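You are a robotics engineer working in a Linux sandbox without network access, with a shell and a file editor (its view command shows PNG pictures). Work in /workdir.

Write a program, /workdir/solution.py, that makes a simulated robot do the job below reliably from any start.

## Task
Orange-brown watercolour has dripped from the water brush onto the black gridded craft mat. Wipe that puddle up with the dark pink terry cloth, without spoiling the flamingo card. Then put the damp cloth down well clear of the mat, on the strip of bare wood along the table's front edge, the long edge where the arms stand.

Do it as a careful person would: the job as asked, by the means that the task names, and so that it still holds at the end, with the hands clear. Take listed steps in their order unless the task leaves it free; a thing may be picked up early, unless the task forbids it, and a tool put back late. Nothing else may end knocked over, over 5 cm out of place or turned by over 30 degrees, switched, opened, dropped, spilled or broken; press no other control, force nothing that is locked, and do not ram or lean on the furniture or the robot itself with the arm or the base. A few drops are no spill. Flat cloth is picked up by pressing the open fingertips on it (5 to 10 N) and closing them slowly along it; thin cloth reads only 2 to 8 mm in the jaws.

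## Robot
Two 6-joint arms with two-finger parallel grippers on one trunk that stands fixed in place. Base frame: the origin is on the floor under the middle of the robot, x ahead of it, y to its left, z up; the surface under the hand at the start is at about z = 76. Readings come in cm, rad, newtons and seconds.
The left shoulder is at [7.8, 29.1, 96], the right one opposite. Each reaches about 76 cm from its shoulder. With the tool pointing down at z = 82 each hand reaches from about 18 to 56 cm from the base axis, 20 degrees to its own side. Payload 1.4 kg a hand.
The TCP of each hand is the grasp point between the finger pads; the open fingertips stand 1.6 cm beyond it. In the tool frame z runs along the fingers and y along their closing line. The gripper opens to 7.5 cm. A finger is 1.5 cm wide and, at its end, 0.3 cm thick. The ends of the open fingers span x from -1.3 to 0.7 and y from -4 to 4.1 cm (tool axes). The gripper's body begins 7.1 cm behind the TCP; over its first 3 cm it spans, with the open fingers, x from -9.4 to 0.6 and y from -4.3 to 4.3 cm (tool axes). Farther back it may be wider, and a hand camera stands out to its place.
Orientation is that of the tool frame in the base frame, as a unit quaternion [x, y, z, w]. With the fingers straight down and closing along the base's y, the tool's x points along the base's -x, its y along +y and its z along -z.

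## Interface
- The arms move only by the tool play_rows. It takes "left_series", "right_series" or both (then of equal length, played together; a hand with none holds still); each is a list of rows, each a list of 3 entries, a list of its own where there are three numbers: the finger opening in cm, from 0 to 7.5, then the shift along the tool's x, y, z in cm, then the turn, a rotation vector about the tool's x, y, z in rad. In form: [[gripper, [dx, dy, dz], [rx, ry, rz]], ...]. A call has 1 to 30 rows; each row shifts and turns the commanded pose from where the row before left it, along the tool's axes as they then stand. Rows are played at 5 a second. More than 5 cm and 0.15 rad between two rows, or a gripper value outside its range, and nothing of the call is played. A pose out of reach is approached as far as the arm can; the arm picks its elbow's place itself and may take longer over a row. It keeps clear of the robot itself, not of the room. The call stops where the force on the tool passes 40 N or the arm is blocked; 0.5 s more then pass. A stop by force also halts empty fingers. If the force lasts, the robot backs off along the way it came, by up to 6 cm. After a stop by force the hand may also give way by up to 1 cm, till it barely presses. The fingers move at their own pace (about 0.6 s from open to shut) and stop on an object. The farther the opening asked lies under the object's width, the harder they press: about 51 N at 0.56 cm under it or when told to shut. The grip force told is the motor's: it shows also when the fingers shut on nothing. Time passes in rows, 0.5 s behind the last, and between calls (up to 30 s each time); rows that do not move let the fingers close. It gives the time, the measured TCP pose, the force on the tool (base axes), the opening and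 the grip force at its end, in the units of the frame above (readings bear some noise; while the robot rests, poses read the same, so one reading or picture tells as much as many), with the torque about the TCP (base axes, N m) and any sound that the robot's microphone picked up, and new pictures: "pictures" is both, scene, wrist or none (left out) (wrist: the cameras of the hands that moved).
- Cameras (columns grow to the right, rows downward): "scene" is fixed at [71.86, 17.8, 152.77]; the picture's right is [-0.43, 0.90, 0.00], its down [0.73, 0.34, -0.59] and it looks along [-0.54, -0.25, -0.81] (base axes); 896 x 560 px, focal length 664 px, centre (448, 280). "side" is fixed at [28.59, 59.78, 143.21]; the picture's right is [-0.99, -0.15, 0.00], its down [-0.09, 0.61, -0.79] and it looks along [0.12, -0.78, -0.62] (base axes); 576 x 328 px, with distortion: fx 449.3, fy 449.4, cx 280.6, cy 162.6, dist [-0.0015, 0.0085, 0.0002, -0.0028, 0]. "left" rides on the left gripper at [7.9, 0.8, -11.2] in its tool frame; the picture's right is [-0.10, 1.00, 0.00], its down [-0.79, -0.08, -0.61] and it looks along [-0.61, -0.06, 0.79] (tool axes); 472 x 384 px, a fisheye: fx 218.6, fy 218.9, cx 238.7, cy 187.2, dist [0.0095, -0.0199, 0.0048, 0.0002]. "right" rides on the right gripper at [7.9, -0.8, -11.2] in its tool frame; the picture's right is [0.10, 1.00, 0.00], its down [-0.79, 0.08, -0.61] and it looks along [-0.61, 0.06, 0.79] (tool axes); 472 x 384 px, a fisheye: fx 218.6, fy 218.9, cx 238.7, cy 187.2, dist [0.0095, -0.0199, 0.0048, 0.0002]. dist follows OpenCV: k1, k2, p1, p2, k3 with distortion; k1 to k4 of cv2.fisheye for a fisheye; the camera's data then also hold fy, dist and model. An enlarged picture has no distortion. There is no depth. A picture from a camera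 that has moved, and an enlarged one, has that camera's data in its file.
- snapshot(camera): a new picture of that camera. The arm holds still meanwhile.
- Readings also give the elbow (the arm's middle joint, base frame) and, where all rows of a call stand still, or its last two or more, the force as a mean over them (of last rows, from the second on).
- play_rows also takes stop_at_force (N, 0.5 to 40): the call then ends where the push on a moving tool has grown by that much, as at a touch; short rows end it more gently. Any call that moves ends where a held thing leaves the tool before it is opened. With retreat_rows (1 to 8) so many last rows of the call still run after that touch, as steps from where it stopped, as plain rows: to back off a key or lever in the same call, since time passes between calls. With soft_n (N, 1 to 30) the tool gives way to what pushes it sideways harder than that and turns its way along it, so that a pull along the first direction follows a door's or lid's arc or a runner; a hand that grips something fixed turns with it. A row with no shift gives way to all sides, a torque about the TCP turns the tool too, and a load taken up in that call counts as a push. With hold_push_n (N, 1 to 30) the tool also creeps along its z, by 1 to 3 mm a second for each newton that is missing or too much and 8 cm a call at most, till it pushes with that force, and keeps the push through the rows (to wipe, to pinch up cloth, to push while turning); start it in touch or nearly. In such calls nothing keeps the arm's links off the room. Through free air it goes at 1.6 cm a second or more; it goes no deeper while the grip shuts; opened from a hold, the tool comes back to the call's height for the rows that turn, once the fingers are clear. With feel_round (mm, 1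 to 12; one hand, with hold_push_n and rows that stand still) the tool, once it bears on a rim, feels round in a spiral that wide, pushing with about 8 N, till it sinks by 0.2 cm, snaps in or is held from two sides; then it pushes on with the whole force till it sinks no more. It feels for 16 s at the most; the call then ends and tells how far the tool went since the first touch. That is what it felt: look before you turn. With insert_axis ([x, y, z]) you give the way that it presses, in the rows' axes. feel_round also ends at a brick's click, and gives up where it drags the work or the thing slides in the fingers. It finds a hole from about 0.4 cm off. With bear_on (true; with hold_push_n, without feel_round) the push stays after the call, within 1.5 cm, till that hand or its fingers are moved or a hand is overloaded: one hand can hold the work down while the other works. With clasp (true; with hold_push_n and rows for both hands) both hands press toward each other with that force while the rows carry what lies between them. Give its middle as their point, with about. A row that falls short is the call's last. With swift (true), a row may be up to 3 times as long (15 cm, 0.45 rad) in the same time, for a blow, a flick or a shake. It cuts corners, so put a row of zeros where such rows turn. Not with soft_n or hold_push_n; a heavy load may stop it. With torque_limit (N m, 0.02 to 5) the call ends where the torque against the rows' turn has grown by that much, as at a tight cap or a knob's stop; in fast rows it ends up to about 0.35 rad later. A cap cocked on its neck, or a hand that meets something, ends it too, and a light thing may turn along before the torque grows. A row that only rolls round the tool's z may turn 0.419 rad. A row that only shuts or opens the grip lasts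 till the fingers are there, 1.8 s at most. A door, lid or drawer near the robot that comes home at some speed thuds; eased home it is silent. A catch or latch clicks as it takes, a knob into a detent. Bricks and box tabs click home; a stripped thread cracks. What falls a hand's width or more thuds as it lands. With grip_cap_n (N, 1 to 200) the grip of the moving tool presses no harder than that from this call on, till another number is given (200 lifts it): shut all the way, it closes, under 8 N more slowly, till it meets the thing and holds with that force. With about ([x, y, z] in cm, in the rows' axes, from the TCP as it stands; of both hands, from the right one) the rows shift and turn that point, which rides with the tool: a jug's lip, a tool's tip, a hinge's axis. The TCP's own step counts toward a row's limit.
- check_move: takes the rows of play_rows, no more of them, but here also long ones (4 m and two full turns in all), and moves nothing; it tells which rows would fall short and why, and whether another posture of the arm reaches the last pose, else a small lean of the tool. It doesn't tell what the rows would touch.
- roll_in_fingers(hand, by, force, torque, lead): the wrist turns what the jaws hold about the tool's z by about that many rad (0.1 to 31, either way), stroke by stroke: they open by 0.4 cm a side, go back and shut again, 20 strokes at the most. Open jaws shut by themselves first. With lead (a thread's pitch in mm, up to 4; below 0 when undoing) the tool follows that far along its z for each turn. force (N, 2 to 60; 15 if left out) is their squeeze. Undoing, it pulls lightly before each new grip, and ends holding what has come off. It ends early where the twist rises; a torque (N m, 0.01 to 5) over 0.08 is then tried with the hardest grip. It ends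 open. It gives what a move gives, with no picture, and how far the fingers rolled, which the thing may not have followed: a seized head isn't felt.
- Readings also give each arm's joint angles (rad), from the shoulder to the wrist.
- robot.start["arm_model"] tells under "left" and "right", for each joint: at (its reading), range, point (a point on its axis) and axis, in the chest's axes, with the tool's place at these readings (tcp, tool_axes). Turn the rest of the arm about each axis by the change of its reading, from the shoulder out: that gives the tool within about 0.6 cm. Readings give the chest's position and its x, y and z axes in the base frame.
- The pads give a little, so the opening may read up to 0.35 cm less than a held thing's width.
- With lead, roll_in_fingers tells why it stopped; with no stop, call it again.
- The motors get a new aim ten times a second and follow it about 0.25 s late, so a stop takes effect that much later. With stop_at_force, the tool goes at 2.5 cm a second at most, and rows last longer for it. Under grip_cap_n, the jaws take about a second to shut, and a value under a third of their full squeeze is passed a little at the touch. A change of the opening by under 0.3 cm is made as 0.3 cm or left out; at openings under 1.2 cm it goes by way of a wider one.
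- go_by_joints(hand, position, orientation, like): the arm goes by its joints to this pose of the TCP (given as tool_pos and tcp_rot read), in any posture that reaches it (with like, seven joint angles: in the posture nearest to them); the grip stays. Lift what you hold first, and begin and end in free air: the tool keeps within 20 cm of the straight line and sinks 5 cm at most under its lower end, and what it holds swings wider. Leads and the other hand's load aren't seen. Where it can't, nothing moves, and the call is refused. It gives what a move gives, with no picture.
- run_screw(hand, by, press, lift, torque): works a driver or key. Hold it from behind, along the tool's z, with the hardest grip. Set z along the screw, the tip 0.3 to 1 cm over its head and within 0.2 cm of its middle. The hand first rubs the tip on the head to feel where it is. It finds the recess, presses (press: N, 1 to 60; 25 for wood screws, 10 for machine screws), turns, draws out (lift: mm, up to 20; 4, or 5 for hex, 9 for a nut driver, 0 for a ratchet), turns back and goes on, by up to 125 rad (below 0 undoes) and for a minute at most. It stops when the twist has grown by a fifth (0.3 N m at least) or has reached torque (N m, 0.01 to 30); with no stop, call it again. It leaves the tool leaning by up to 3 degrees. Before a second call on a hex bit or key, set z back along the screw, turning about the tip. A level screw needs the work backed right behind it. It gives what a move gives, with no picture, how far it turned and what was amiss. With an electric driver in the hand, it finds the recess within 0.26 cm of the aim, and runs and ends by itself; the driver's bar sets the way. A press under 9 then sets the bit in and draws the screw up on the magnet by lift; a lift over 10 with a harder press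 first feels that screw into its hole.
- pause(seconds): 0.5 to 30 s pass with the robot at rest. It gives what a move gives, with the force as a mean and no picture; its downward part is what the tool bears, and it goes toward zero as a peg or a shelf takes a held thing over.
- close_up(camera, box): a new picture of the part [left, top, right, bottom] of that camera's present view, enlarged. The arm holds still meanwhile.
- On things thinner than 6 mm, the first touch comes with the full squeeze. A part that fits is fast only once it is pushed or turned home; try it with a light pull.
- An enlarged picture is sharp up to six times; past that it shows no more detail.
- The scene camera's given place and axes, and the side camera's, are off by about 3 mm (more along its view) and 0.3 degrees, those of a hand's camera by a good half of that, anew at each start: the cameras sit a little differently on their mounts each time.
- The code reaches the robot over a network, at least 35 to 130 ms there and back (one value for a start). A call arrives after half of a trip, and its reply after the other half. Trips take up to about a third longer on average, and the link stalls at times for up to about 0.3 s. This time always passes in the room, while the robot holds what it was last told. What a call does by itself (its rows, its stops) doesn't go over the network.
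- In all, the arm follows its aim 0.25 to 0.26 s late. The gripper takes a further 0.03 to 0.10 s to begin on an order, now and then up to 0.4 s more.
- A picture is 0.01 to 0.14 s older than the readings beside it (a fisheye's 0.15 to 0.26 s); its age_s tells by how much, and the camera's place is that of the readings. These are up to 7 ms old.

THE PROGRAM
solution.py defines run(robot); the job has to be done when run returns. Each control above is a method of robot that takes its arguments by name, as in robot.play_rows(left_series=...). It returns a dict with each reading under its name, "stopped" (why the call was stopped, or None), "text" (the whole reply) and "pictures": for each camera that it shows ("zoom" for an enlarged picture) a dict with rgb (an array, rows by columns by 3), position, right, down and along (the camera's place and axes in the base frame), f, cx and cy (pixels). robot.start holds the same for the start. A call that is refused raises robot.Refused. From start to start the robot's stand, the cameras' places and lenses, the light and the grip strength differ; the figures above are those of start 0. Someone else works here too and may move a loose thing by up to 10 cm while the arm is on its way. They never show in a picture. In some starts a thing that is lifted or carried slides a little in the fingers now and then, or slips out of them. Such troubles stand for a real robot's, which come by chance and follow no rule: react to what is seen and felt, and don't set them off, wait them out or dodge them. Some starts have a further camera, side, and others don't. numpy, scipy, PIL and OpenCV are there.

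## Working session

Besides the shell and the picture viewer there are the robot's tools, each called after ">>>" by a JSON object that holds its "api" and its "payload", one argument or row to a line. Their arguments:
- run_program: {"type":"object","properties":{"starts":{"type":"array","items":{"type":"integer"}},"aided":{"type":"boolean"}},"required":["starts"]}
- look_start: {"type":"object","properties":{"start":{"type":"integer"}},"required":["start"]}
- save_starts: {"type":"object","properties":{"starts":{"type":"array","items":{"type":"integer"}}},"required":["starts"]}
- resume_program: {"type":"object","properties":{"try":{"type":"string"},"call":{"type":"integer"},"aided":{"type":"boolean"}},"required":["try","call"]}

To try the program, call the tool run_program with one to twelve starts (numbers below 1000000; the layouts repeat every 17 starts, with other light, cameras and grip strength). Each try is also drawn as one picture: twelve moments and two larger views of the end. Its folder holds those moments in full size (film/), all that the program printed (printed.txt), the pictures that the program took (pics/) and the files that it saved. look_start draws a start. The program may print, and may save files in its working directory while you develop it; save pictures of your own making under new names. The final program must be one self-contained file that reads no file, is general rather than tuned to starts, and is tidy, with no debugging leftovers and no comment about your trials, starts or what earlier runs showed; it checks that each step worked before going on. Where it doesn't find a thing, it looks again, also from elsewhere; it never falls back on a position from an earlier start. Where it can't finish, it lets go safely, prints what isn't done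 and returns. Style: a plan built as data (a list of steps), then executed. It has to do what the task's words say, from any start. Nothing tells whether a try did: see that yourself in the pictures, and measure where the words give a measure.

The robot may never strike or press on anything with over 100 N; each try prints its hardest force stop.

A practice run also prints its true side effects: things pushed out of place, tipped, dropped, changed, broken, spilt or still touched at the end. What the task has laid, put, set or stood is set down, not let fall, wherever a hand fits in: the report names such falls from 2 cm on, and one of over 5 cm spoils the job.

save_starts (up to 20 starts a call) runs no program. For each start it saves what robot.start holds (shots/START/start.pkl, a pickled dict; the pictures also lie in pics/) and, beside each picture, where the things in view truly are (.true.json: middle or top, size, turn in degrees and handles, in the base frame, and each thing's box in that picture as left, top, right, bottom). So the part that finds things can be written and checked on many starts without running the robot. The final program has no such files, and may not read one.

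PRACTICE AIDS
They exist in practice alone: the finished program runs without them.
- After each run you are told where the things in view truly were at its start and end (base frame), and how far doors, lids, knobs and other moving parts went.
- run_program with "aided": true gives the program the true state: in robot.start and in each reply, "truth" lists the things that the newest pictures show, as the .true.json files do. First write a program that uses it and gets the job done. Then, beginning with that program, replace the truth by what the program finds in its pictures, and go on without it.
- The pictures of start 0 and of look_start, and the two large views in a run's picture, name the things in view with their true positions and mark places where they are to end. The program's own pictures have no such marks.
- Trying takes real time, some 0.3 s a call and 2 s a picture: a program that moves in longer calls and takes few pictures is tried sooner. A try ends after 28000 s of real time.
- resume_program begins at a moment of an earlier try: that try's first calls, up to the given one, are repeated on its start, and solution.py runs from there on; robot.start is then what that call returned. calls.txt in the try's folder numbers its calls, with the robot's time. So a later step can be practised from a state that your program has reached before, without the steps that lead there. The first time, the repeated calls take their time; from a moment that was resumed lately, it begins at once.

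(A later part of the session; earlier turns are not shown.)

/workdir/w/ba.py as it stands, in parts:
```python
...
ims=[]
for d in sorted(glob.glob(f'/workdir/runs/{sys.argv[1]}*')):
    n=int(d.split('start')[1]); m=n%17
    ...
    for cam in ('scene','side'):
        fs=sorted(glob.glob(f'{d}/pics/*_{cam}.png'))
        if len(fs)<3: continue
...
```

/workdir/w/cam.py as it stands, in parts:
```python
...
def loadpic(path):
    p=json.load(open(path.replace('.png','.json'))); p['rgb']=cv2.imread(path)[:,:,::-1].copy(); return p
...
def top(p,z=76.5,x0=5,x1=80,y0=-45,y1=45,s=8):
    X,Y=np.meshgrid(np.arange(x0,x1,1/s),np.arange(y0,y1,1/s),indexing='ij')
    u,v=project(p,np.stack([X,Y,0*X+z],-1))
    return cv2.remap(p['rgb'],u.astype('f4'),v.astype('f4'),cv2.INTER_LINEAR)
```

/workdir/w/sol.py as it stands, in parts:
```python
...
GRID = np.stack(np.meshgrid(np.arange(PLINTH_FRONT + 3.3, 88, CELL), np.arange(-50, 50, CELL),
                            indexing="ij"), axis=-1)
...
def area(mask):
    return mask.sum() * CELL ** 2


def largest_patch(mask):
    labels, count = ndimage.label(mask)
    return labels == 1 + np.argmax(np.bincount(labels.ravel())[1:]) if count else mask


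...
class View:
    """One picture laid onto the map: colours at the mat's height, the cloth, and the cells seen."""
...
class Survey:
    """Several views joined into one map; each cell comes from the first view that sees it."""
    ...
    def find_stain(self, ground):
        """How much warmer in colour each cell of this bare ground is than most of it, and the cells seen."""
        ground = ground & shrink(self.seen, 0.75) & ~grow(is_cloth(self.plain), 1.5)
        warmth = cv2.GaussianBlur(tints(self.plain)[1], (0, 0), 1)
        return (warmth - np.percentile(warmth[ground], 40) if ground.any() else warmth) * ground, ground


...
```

View /workdir/w/t.jpg

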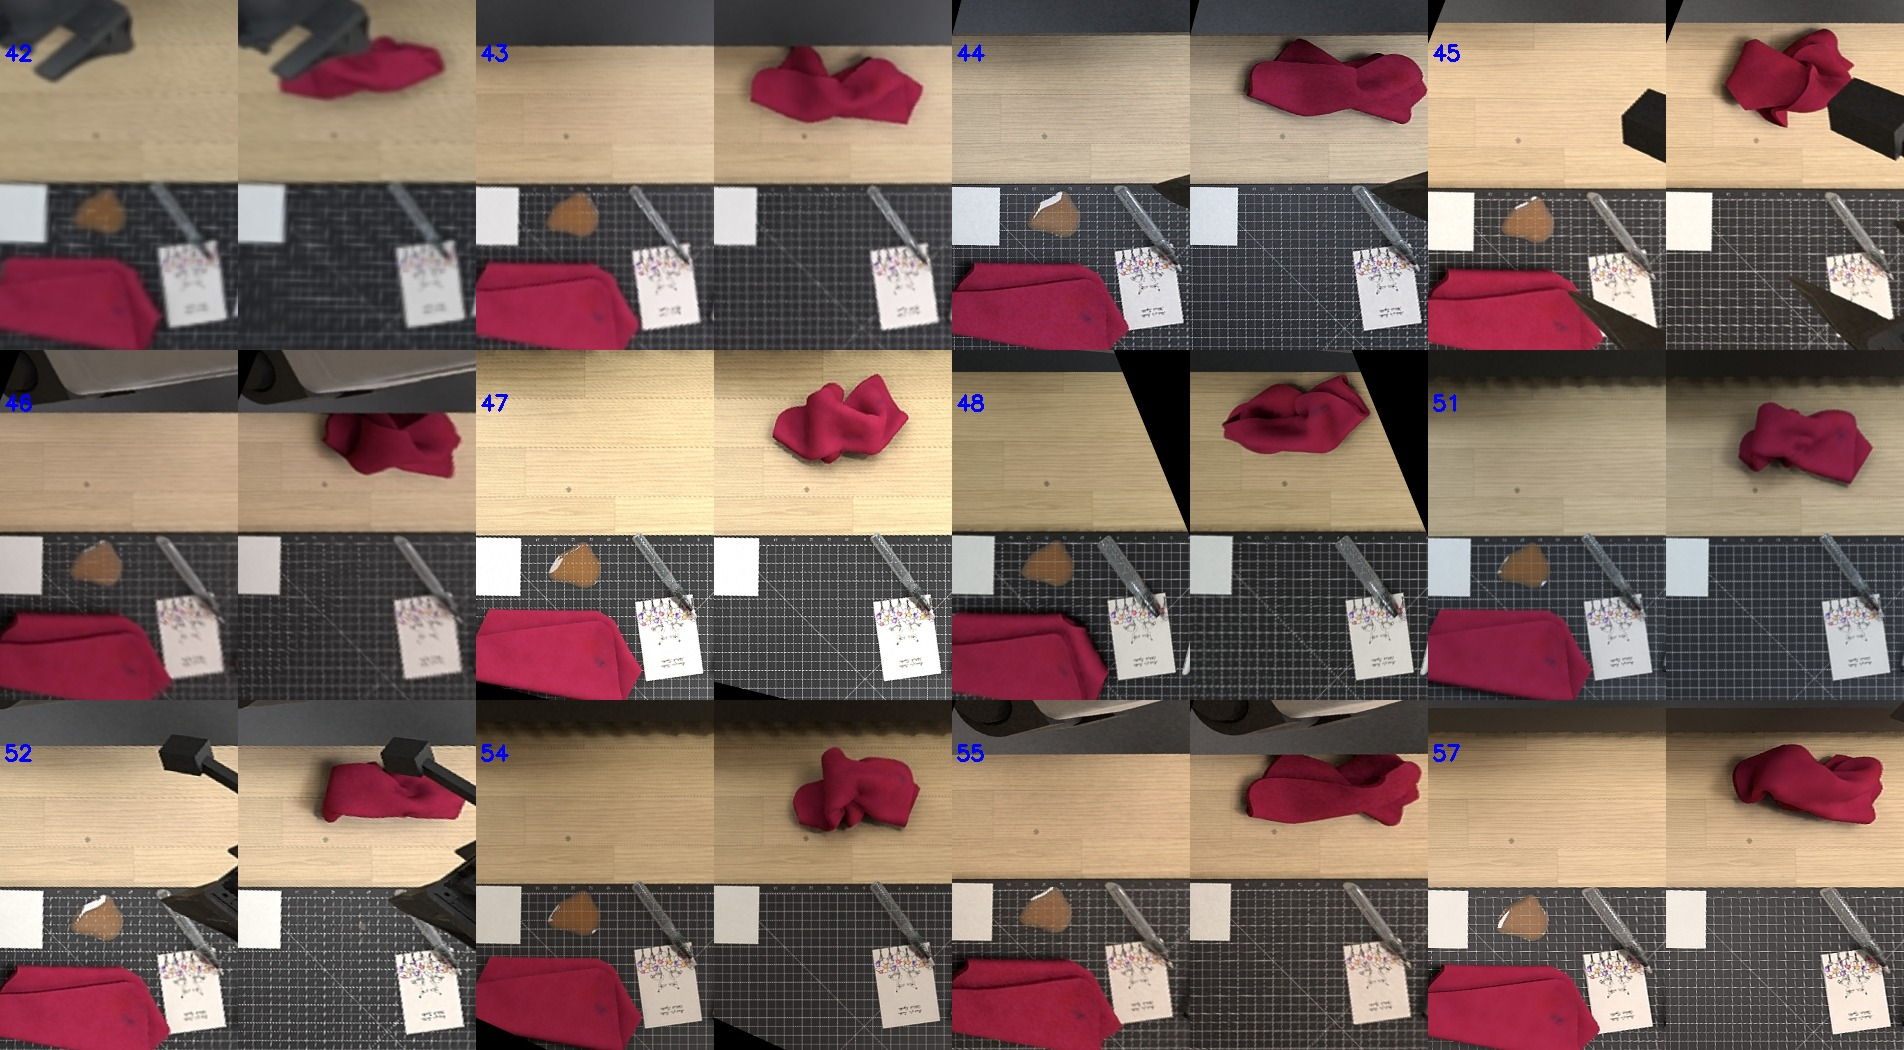

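View /workdir/w/z17.jpg

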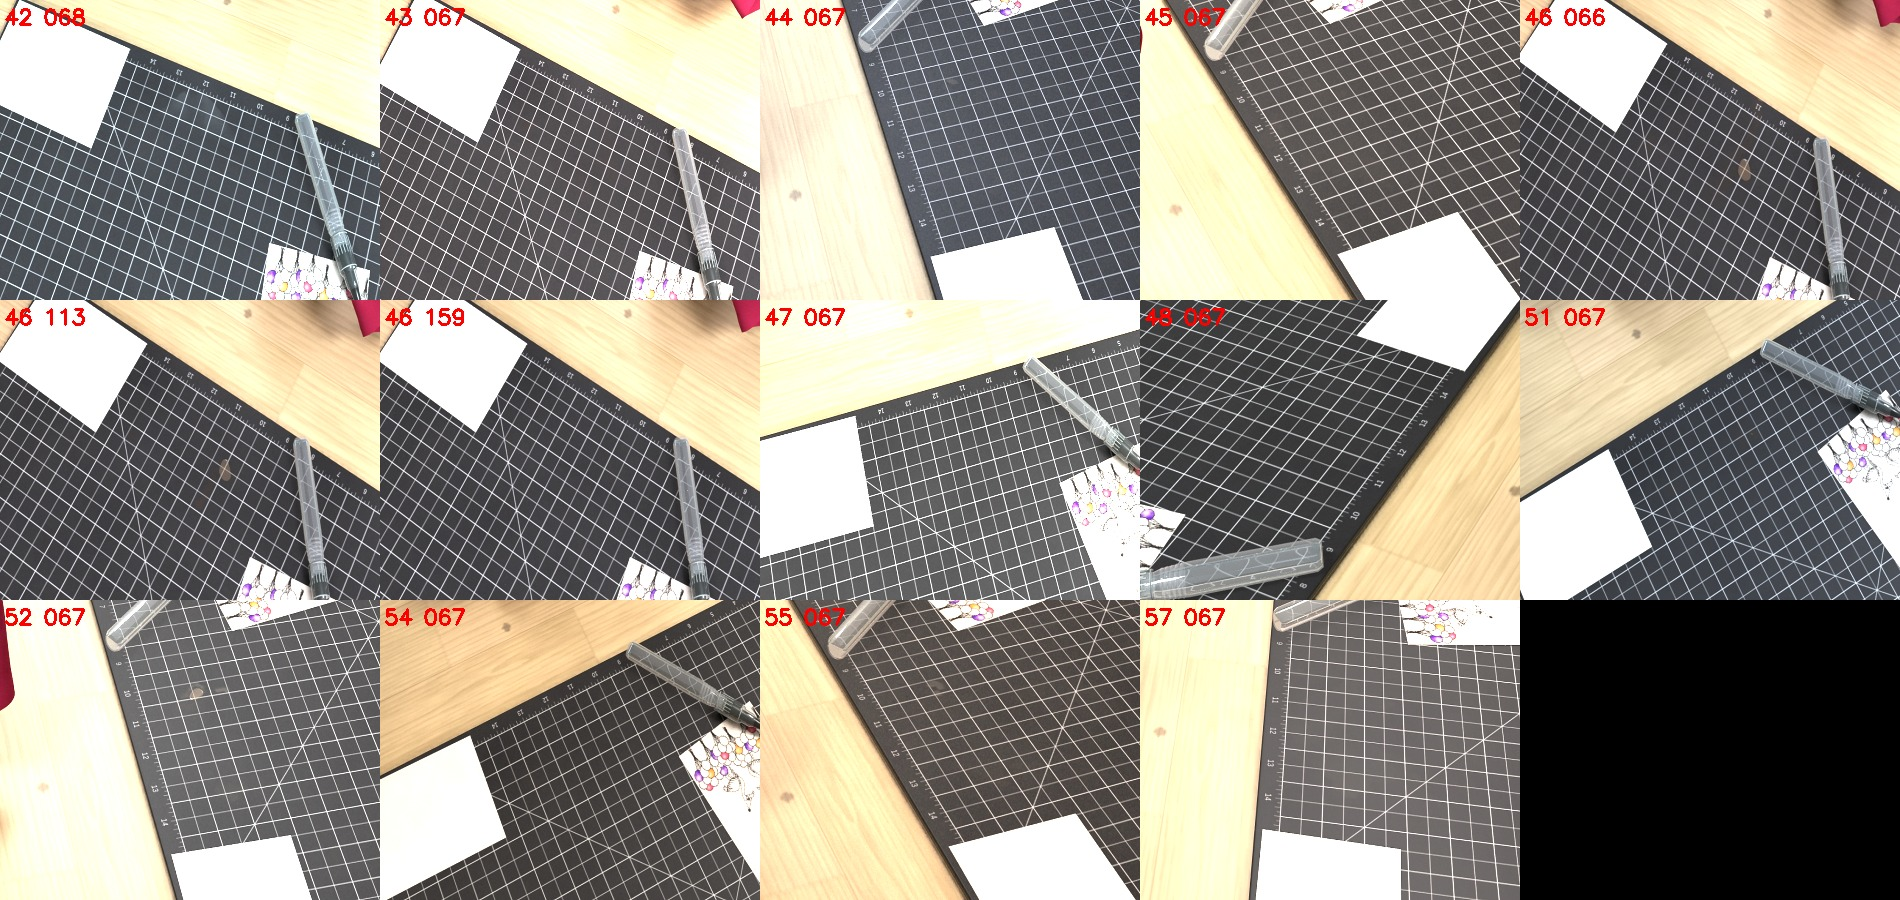

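```bash
cd /workdir/w && cat cam.py && ls ../runs | tr '\n' ' ' && ls ../runs/017_start52/pics | grep png | tr '\n' ' ' && cat ../runs/017_start52/pics/067_zoom.json && cat dbg.py
```

```text
import numpy as np,cv2,pickle,json
def load(i): return pickle.load(open(f'/workdir/shots/{i}/start.pkl','rb'))
def loadpic(path):
    p=json.load(open(path.replace('.png','.json'))); p['rgb']=cv2.imread(path)[:,:,::-1].copy(); return p
def project(p,P):
    d=np.asarray(P,float)-np.asarray(p['position'])
    x,y,z=d@np.asarray(p['right']),d@np.asarray(p['down']),d@np.asarray(p['along'])
    k=p.get('dist'); m=p.get('model')
    if m=='fisheye':
        r=np.hypot(x,y)+1e-9; th=np.arctan2(r,z); t2=th*th
        td=th*(1+t2*(k[0]+t2*(k[1]+t2*(k[2]+t2*k[3])))); a,b=x/r*td,y/r*td
    else:
        z=np.maximum(z,1e-3); a,b=x/z,y/z
        if k is not None:
            r2=a*a+b*b; g=1+r2*(k[0]+r2*(k[1]+r2*k[4]))
            a,b=a*g+2*k[2]*a*b+k[3]*(r2+2*a*a), b*g+k[2]*(r2+2*b*b)+2*k[3]*a*b
    return p['f']*a+p['cx'],p.get('fy',p['f'])*b+p['cy']
def top(p,z=76.5,x0=5,x1=80,y0=-45,y1=45,s=8):
    X,Y=np.meshgrid(np.arange(x0,x1,1/s),np.arange(y0,y1,1/s),indexing='ij')
    u,v=project(p,np.stack([X,Y,0*X+z],-1))
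    return cv2.remap(p['rgb'],u.astype('f4'),v.astype('f4'),cv2.INTER_LINEAR)
002_start3 003_start3 004_start3 005_start8 006_start17 006_start18 006_start19 006_start20 006_start21 006_start22 006_start23 006_start24 007_start17 007_start18 007_start19 008_start17 008_start18 008_start19 008_start25 008_start26 008_start27 009_start25 009_start27 009_start28 009_start29 009_start30 009_start34 009_start35 009_start37 010_start28 010_start31 010_start32 010_start33 010_start36 010_start38 010_start40 010_start41 011_start28 011_start33 011_start38 011_start40 012_start28 012_start31 012_start33 012_start34 012_start38 012_start40 013_start0 013_start1 013_start2 013_start4 013_start5 013_start6 013_start7 013_start8 014_start7 015_start10 015_start11 015_start7 015_start9 016_start10 016_start13 017_start42 017_start43 017_start44 017_start45 017_start46 017_start47 017_start48 017_start51 017_start52 017_start54 017_start55 017_start57 000_left.png 000_right.png 000_scene.png 000_side.png 002_scene.png 003_side.png 004_right.png 005_left.png 006_scene.png 007_side.png 008_right.png 009_left.png 011_scene.png 012_side.png 013_left.png 020_scene.png 021_side.png 022_left.png 026_scene.png 027_side.png 028_left.png 032_scene.png 033_side.png 034_left.png 036_scene.png 037_side.png 038_left.png 040_scene.png 041_side.png 042_left.png 044_scene.png 045_side.png 046_left.png 048_scene.png 049_side.png 050_left.png 052_scene.png 053_side.png 054_left.png 056_scene.png 057_side.png 058_left.png 066_scene.png 067_zoom.png 068_scene.png 069_side.png 070_left.png 079_scene.png 080_side.png 081_right.png 082_left.png {"position": [10.38, -89.08, 164.55], "right": [0.9833, -0.182, 0.0], "down": [-0.1133, -0.6119, -0.7828], "along": [0.1425, 0.7697, -0.6223], "f": 4223.6, "cx": -65.3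, "cy": -164.7, "age_s": 0.04}

# ======== practice-only logging
import pickle
np.set_printoptions(precision=1, suppress=True, linewidth=200)
_run = run
_log = open('log.txt', 'w')
def _say(*a): print(*a, file=_log, flush=True)
def _wrap(name):
    f = globals()[name]
    def g(*a):
        r = f(*a); _say(name, r and [v.as_euler('ZYX', degrees=True) if isinstance(v, Rotation) else v for v in r]); return r
    globals()[name] = g
for _n in ('choose_pinch', 'choose_lane', 'choose_spot'): _wrap(_n)
_fp = Survey.find_pad; _last = {}; _pads = []; _keep = []
def _fp2(self, near):
    _last.update(s=self, near=near); return _fp(self, near)
Survey.find_pad = _fp2
_cs = choose_stroke
def choose_stroke(arm, pad, field, *a):
    out = _cs(arm, pad, field, *a); r = out[0]; near = _last['near']; job = _last['job']; things = job.things
    card = despeckle(ndimage.binary_propagation(job.printed & things, mask=things), 1.25)
    thin = patches_over(despeckle(things & ~despeckle(things, 2.0), 0.25), 3.0)
    room = '/'.join('%.1f' % clearance(m)[pad].min(initial=9.9) for m in (things & ~grow(card | thin, 1.5), thin, card))
    _say('stroke from', near, 'wanted', a[0], 'chosen', *out, 'room', room, 'pad area', area(pad), GRID[pad].min(0) if pad.any() else '', GRID[pad].max(0) if pad.any() else '')
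    im = cv2.resize(np.clip(_last['s'].rgb, 0, 255).astype('u1'), None, fx=2, fy=2)
    for m, c in ((pad, (0, 255, 0)), (things, (0, 0, 255))):
        cv2.drawContours(im, [2 * k for k in cv2.findContours(m.astype('u1'), cv2.RETR_LIST, cv2.CHAIN_APPROX_NONE)[0]], -1, c, 1)
    px = lambda p: tuple(int(v) for v in ((p - GRID[0, 0]) / CELL * 2)[::-1])
    cv2.arrowedLine(im, px(near), px(near + r), (255, 255, 0), 1)
    j, i = _last.setdefault('corner', px(near - [14, 10]))
    im = im[i:i + 288, j:j + 200].copy(); cv2.putText(im, room + ' %d' % out[1], (4, 280), 0, .55, (255, 255, 255), 1)
    _pads.append(im); ims = _pads + [im * 0] * (-len(_pads) % 8)
    cv2.imwrite('pads.jpg', np.vstack([np.hstack(ims[i:i + 8]) for i in range(0, len(ims), 8)])[:, :, ::-1])
    return out
_fs = Survey.find_stain
def _fs2(self, ground):
    w, g = _fs(self, ground)
    _say('stain max %.3f' % w.max(), [float(round(area(w > t), 1)) for t in (.01, .02, .03, .05, .1)], 'seen', area(g))
    return w, g
Survey.find_stain = _fs2
_nt = Job.note_things; _maps = []
def _nt2(self):
    _nt(self); _last['job'] = self; im = np.clip(self.latest.rgb, 0, 255).astype('u1').copy()
    for m, c in ((self.mat, (0, 255, 255)), (self.paint, (255, 255, 0)), (self.latest.cloth, (0, 255, 0)), (self.things, (0, 0, 255))):
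        cv2.drawContours(im, cv2.findContours(m.astype('u1'), cv2.RETR_LIST, cv2.CHAIN_APPROX_NONE)[0], -1, c, 1)
    cv2.putText(im, '%.0f' % self.rig.reading['t'], (4, 18), 0, .6, (255, 0, 0), 2)
    _maps.append(im); ims = _maps + [im * 0] * (-len(_maps) % 4)
    cv2.imwrite('maps.jpg', np.vstack([np.hstack(ims[i:i + 4]) for i in range(0, len(ims), 4)])[:, :, ::-1])
Job.note_things = _nt2
class _Spy:
    def __init__(s, robot): s._r = robot
    def __getattr__(s, n): return getattr(s._r, n)
    def play_rows(s, **k):
        h = 'right' if 'right_series' in k else 'left'
        r = s._r.play_rows(**k, **({'pictures': 'scene'} if 'truth' in s._r.start else {}))
        _keep.append({k_: v for k_, v in r.items() if k_ not in ('pictures', 'arm_model')}); pickle.dump(_keep, open('readings.pkl', 'wb'))
        extra = [l for l in r['text'].split('\n') if not l.startswith(('left', 'right', 'chest', 't:'))]
        _say(f"{r['t']:.1f} {h[0]} n={len(k[h+'_series'])} push={k.get('hold_push_n')} pos={r[h+'_tool_pos']} F={r[h+'_wrist_force']} op={r[h+'_opening']} gf={r[h+'_grasp_force']}", r['stopped'] or '', str(extra)[:200] if extra else '')
        for t in r.get('truth') or []:
            if t['name'] == 'terry cloth':
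                c = np.array(t['corners'] + t['own_corners']); _say('      cloth', t['centre'], 'lo', c.min(0), 'hi', c.max(0), t['lies_open']); break
        return r
def run(robot): _run(_Spy(robot))
```

```bash
cd /workdir/w && cat > stains.py <<'E'
# stain signal of every close-up, with the program's own code
import sys,glob,numpy as np,cv2
from cam import loadpic
import sol as S
from scipy import ndimage
def pic(f):
    p=loadpic(f)
    for k in ('position','right','down','along'): p[k]=np.array(p[k])
    return p
for d in sorted(sum((glob.glob(f'/workdir/runs/{r}*') for r in sys.argv[1:]),[])):
    n=int(d.split('start')[1]); m=n%17
    dx=5 if m in (2,5,8,11,13,14,15,16) else 0; dy=-5 if m in (1,4,7,10,12) else 0
    X,Y=S.GRID[...,0]-dx,S.GRID[...,1]-dy
    ground=(np.hypot(X-41.6,Y-2.2)<11.3)&(X>38.5)&~((X<47.4)&(Y<-4.4))&~((X>44.5)&(Y>8.8))&(Y<13.1+(X-41.4)*0.65-3.0)
    for f in sorted(glob.glob(d+'/pics/*_zoom.png')):
        v=S.View(pic(f),np.array([[0,0,0,1.]]))
        w,g=S.Survey({'z':v}).find_stain(ground)
        out=[]
        for t in (.01,.015,.02,.03):
            out.append(float(round(S.area(S.largest_patch(w>t)),2)))
        i=np.unravel_index(w.argmax(),w.shape)
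        print(d[-11:].strip('/'),f[-12:-9],'max %.3f'%w.max(),'at %.1f %.1f'%(X[i],Y[i]),out)
E
python3 stains.py 009 010 012 016 017
```

```text
009_start25 067 max 0.008 at 45.2 -1.8 [0.0, 0.0, 0.0, 0.0]
009_start27 065 max 0.020 at 42.5 5.0 [2.31, 1.0, 0.25, 0.0]
009_start28 066 max 0.009 at 43.2 6.5 [0.0, 0.0, 0.0, 0.0]
009_start29 065 max 0.050 at 42.0 5.5 [13.5, 8.31, 5.62, 2.25]
009_start29 112 max 0.008 at 40.0 -3.2 [0.0, 0.0, 0.0, 0.0]
009_start30 066 max 0.006 at 42.8 -2.0 [0.0, 0.0, 0.0, 0.0]
009_start34 066 max 0.016 at 42.8 6.0 [1.31, 0.38, 0.0, 0.0]
009_start35 066 max 0.014 at 42.5 4.0 [1.44, 0.0, 0.0, 0.0]
009_start37 066 max 0.010 at 45.2 -1.5 [0.0, 0.0, 0.0, 0.0]
010_start28 066 max 0.014 at 43.0 6.2 [0.94, 0.0, 0.0, 0.0]
010_start31 066 max 0.006 at 49.2 -5.5 [0.0, 0.0, 0.0, 0.0]
010_start32 066 max 0.008 at 38.8 3.2 [0.0, 0.0, 0.0, 0.0]
010_start33 067 max 0.027 at 42.8 -1.8 [18.56, 13.56, 10.62, 0.0]
010_start33 069 max 0.014 at 43.0 -2.2 [1.25, 0.0, 0.0, 0.0]
010_start36 066 max 0.010 at 41.5 -2.0 [0.0, 0.0, 0.0, 0.0]
010_start38 066 max 0.012 at 38.8 7.5 [0.25, 0.0, 0.0, 0.0]
010_start40 066 max 0.097 at 39.5 3.2 [16.25, 13.62, 12.0, 9.62]
010_start40 113 max 0.011 at 40.2 8.8 [0.44, 0.0, 0.0, 0.0]
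010_start41 066 max 0.010 at 43.0 -2.8 [0.12, 0.0, 0.0, 0.0]
012_start28 063 max 0.007 at 42.8 6.0 [0.0, 0.0, 0.0, 0.0]
012_start31 063 max 0.022 at 42.5 -1.5 [4.81, 2.81, 1.06, 0.0]
012_start31 107 max 0.006 at 42.5 5.0 [0.0, 0.0, 0.0, 0.0]
012_start33 063 max 0.027 at 39.0 1.0 [14.62, 12.0, 8.62, 0.0]
012_start33 065 max 0.011 at 42.8 4.5 [1.94, 0.0, 0.0, 0.0]
012_start34 062 max 0.017 at 42.0 5.0 [3.25, 0.44, 0.0, 0.0]
012_start38 062 max 0.007 at 44.8 5.0 [0.0, 0.0, 0.0, 0.0]
012_start40 062 max 0.009 at 38.8 4.2 [0.0, 0.0, 0.0, 0.0]
016_start10 078 max 0.004 at 42.5 6.8 [0.0, 0.0, 0.0, 0.0]
016_start13 078 max 0.017 at 42.2 -2.2 [2.94, 0.81, 0.0, 0.0]
017_start42 068 max 0.011 at 43.0 5.2 [0.56, 0.0, 0.0, 0.0]
017_start43 067 max 0.013 at 42.5 -2.0 [1.12, 0.0, 0.0, 0.0]
017_start44 067 max 0.008 at 50.8 3.0 [0.0, 0.0, 0.0, 0.0]
017_start45 067 max 0.008 at 43.2 -1.2 [0.0, 0.0, 0.0, 0.0]
017_start46 066 max 0.085 at 42.8 4.8 [16.94, 11.38, 5.94, 1.75]
017_start46 113 max 0.065 at 42.8 4.8 [8.0, 6.5, 4.75, 1.25]
017_start46 159 max 0.011 at 44.8 -4.2 [0.06, 0.0, 0.0, 0.0]
017_start47 067 max 0.004 at 39.0 6.8 [0.0, 0.0, 0.0, 0.0]
017_start48 067 max 0.008 at 39.0 -4.0 [0.0, 0.0, 0.0, 0.0]
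017_start51 067 max 0.021 at 43.2 5.8 [4.31, 1.88, 0.25, 0.0]
017_start52 067 max 0.028 at 43.5 5.8 [1.81, 1.06, 0.5, 0.0]
017_start54 067 max 0.014 at 42.5 -2.2 [0.69, 0.0, 0.0, 0.0]
017_start55 067 max 0.013 at 42.2 5.5 [0.31, 0.0, 0.0, 0.0]
017_start57 067 max 0.005 at 43.0 -2.0 [0.0, 0.0, 0.0, 0.0]
```

```bash
cd /workdir/w && cat > cover.py <<'E'
# where the pad lay in the strokes (silhouettes of the fixed cameras), over the first top view
import sys,glob,re,numpy as np,cv2
from cam import *
import sol as S
ims=[]
for d in sorted(glob.glob(f'/workdir/runs/{sys.argv[1]}*')):
    n=int(d.split('start')[1]); m=n%17
    if len(sys.argv)>2 and str(n) not in sys.argv[2:]: continue
    dx=5 if m in (2,5,8,11,13,14,15,16) else 0; dy=-5 if m in (1,4,7,10,12) else 0
    for cam in ('left',):
        fs=sorted(glob.glob(f'{d}/pics/*_{cam}.png'))[5:13]
        row=[top(loadpic(f),76.5,27+dx,61+dx,-12+dy,18+dy,8).copy() for f in fs]
        cv2.putText(row[0],str(n),(4,24),0,.7,(0,0,255),2); ims.append(np.hstack(row))
cv2.imwrite('t.jpg',np.vstack(ims)[:,:,::-1],[1,92])
E
python3 cover.py 017 46 52 55 43
```

```text
(no output)
```

View /workdir/w/t.jpg

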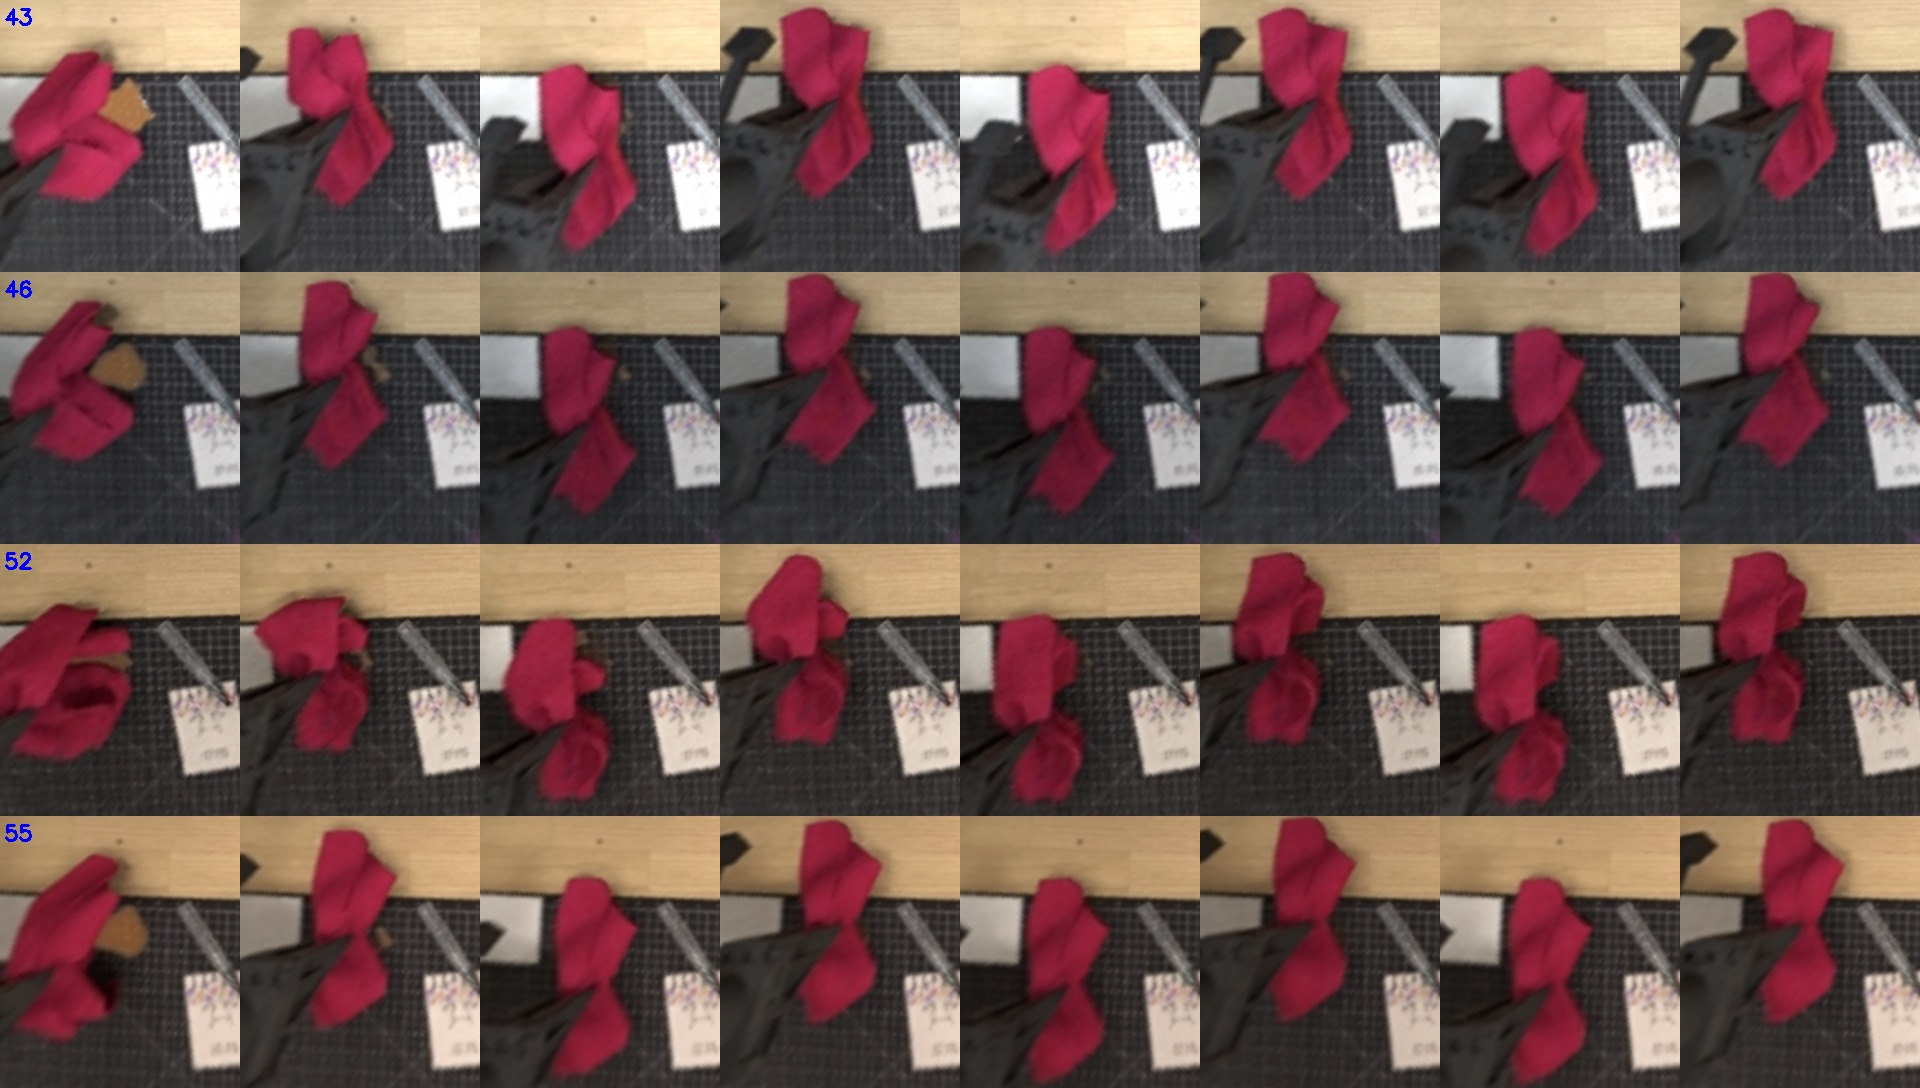

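```bash
cd /workdir && md5sum solution.py
```

```text
955c740f3157b8cdc1baf97544a42357  solution.py
```

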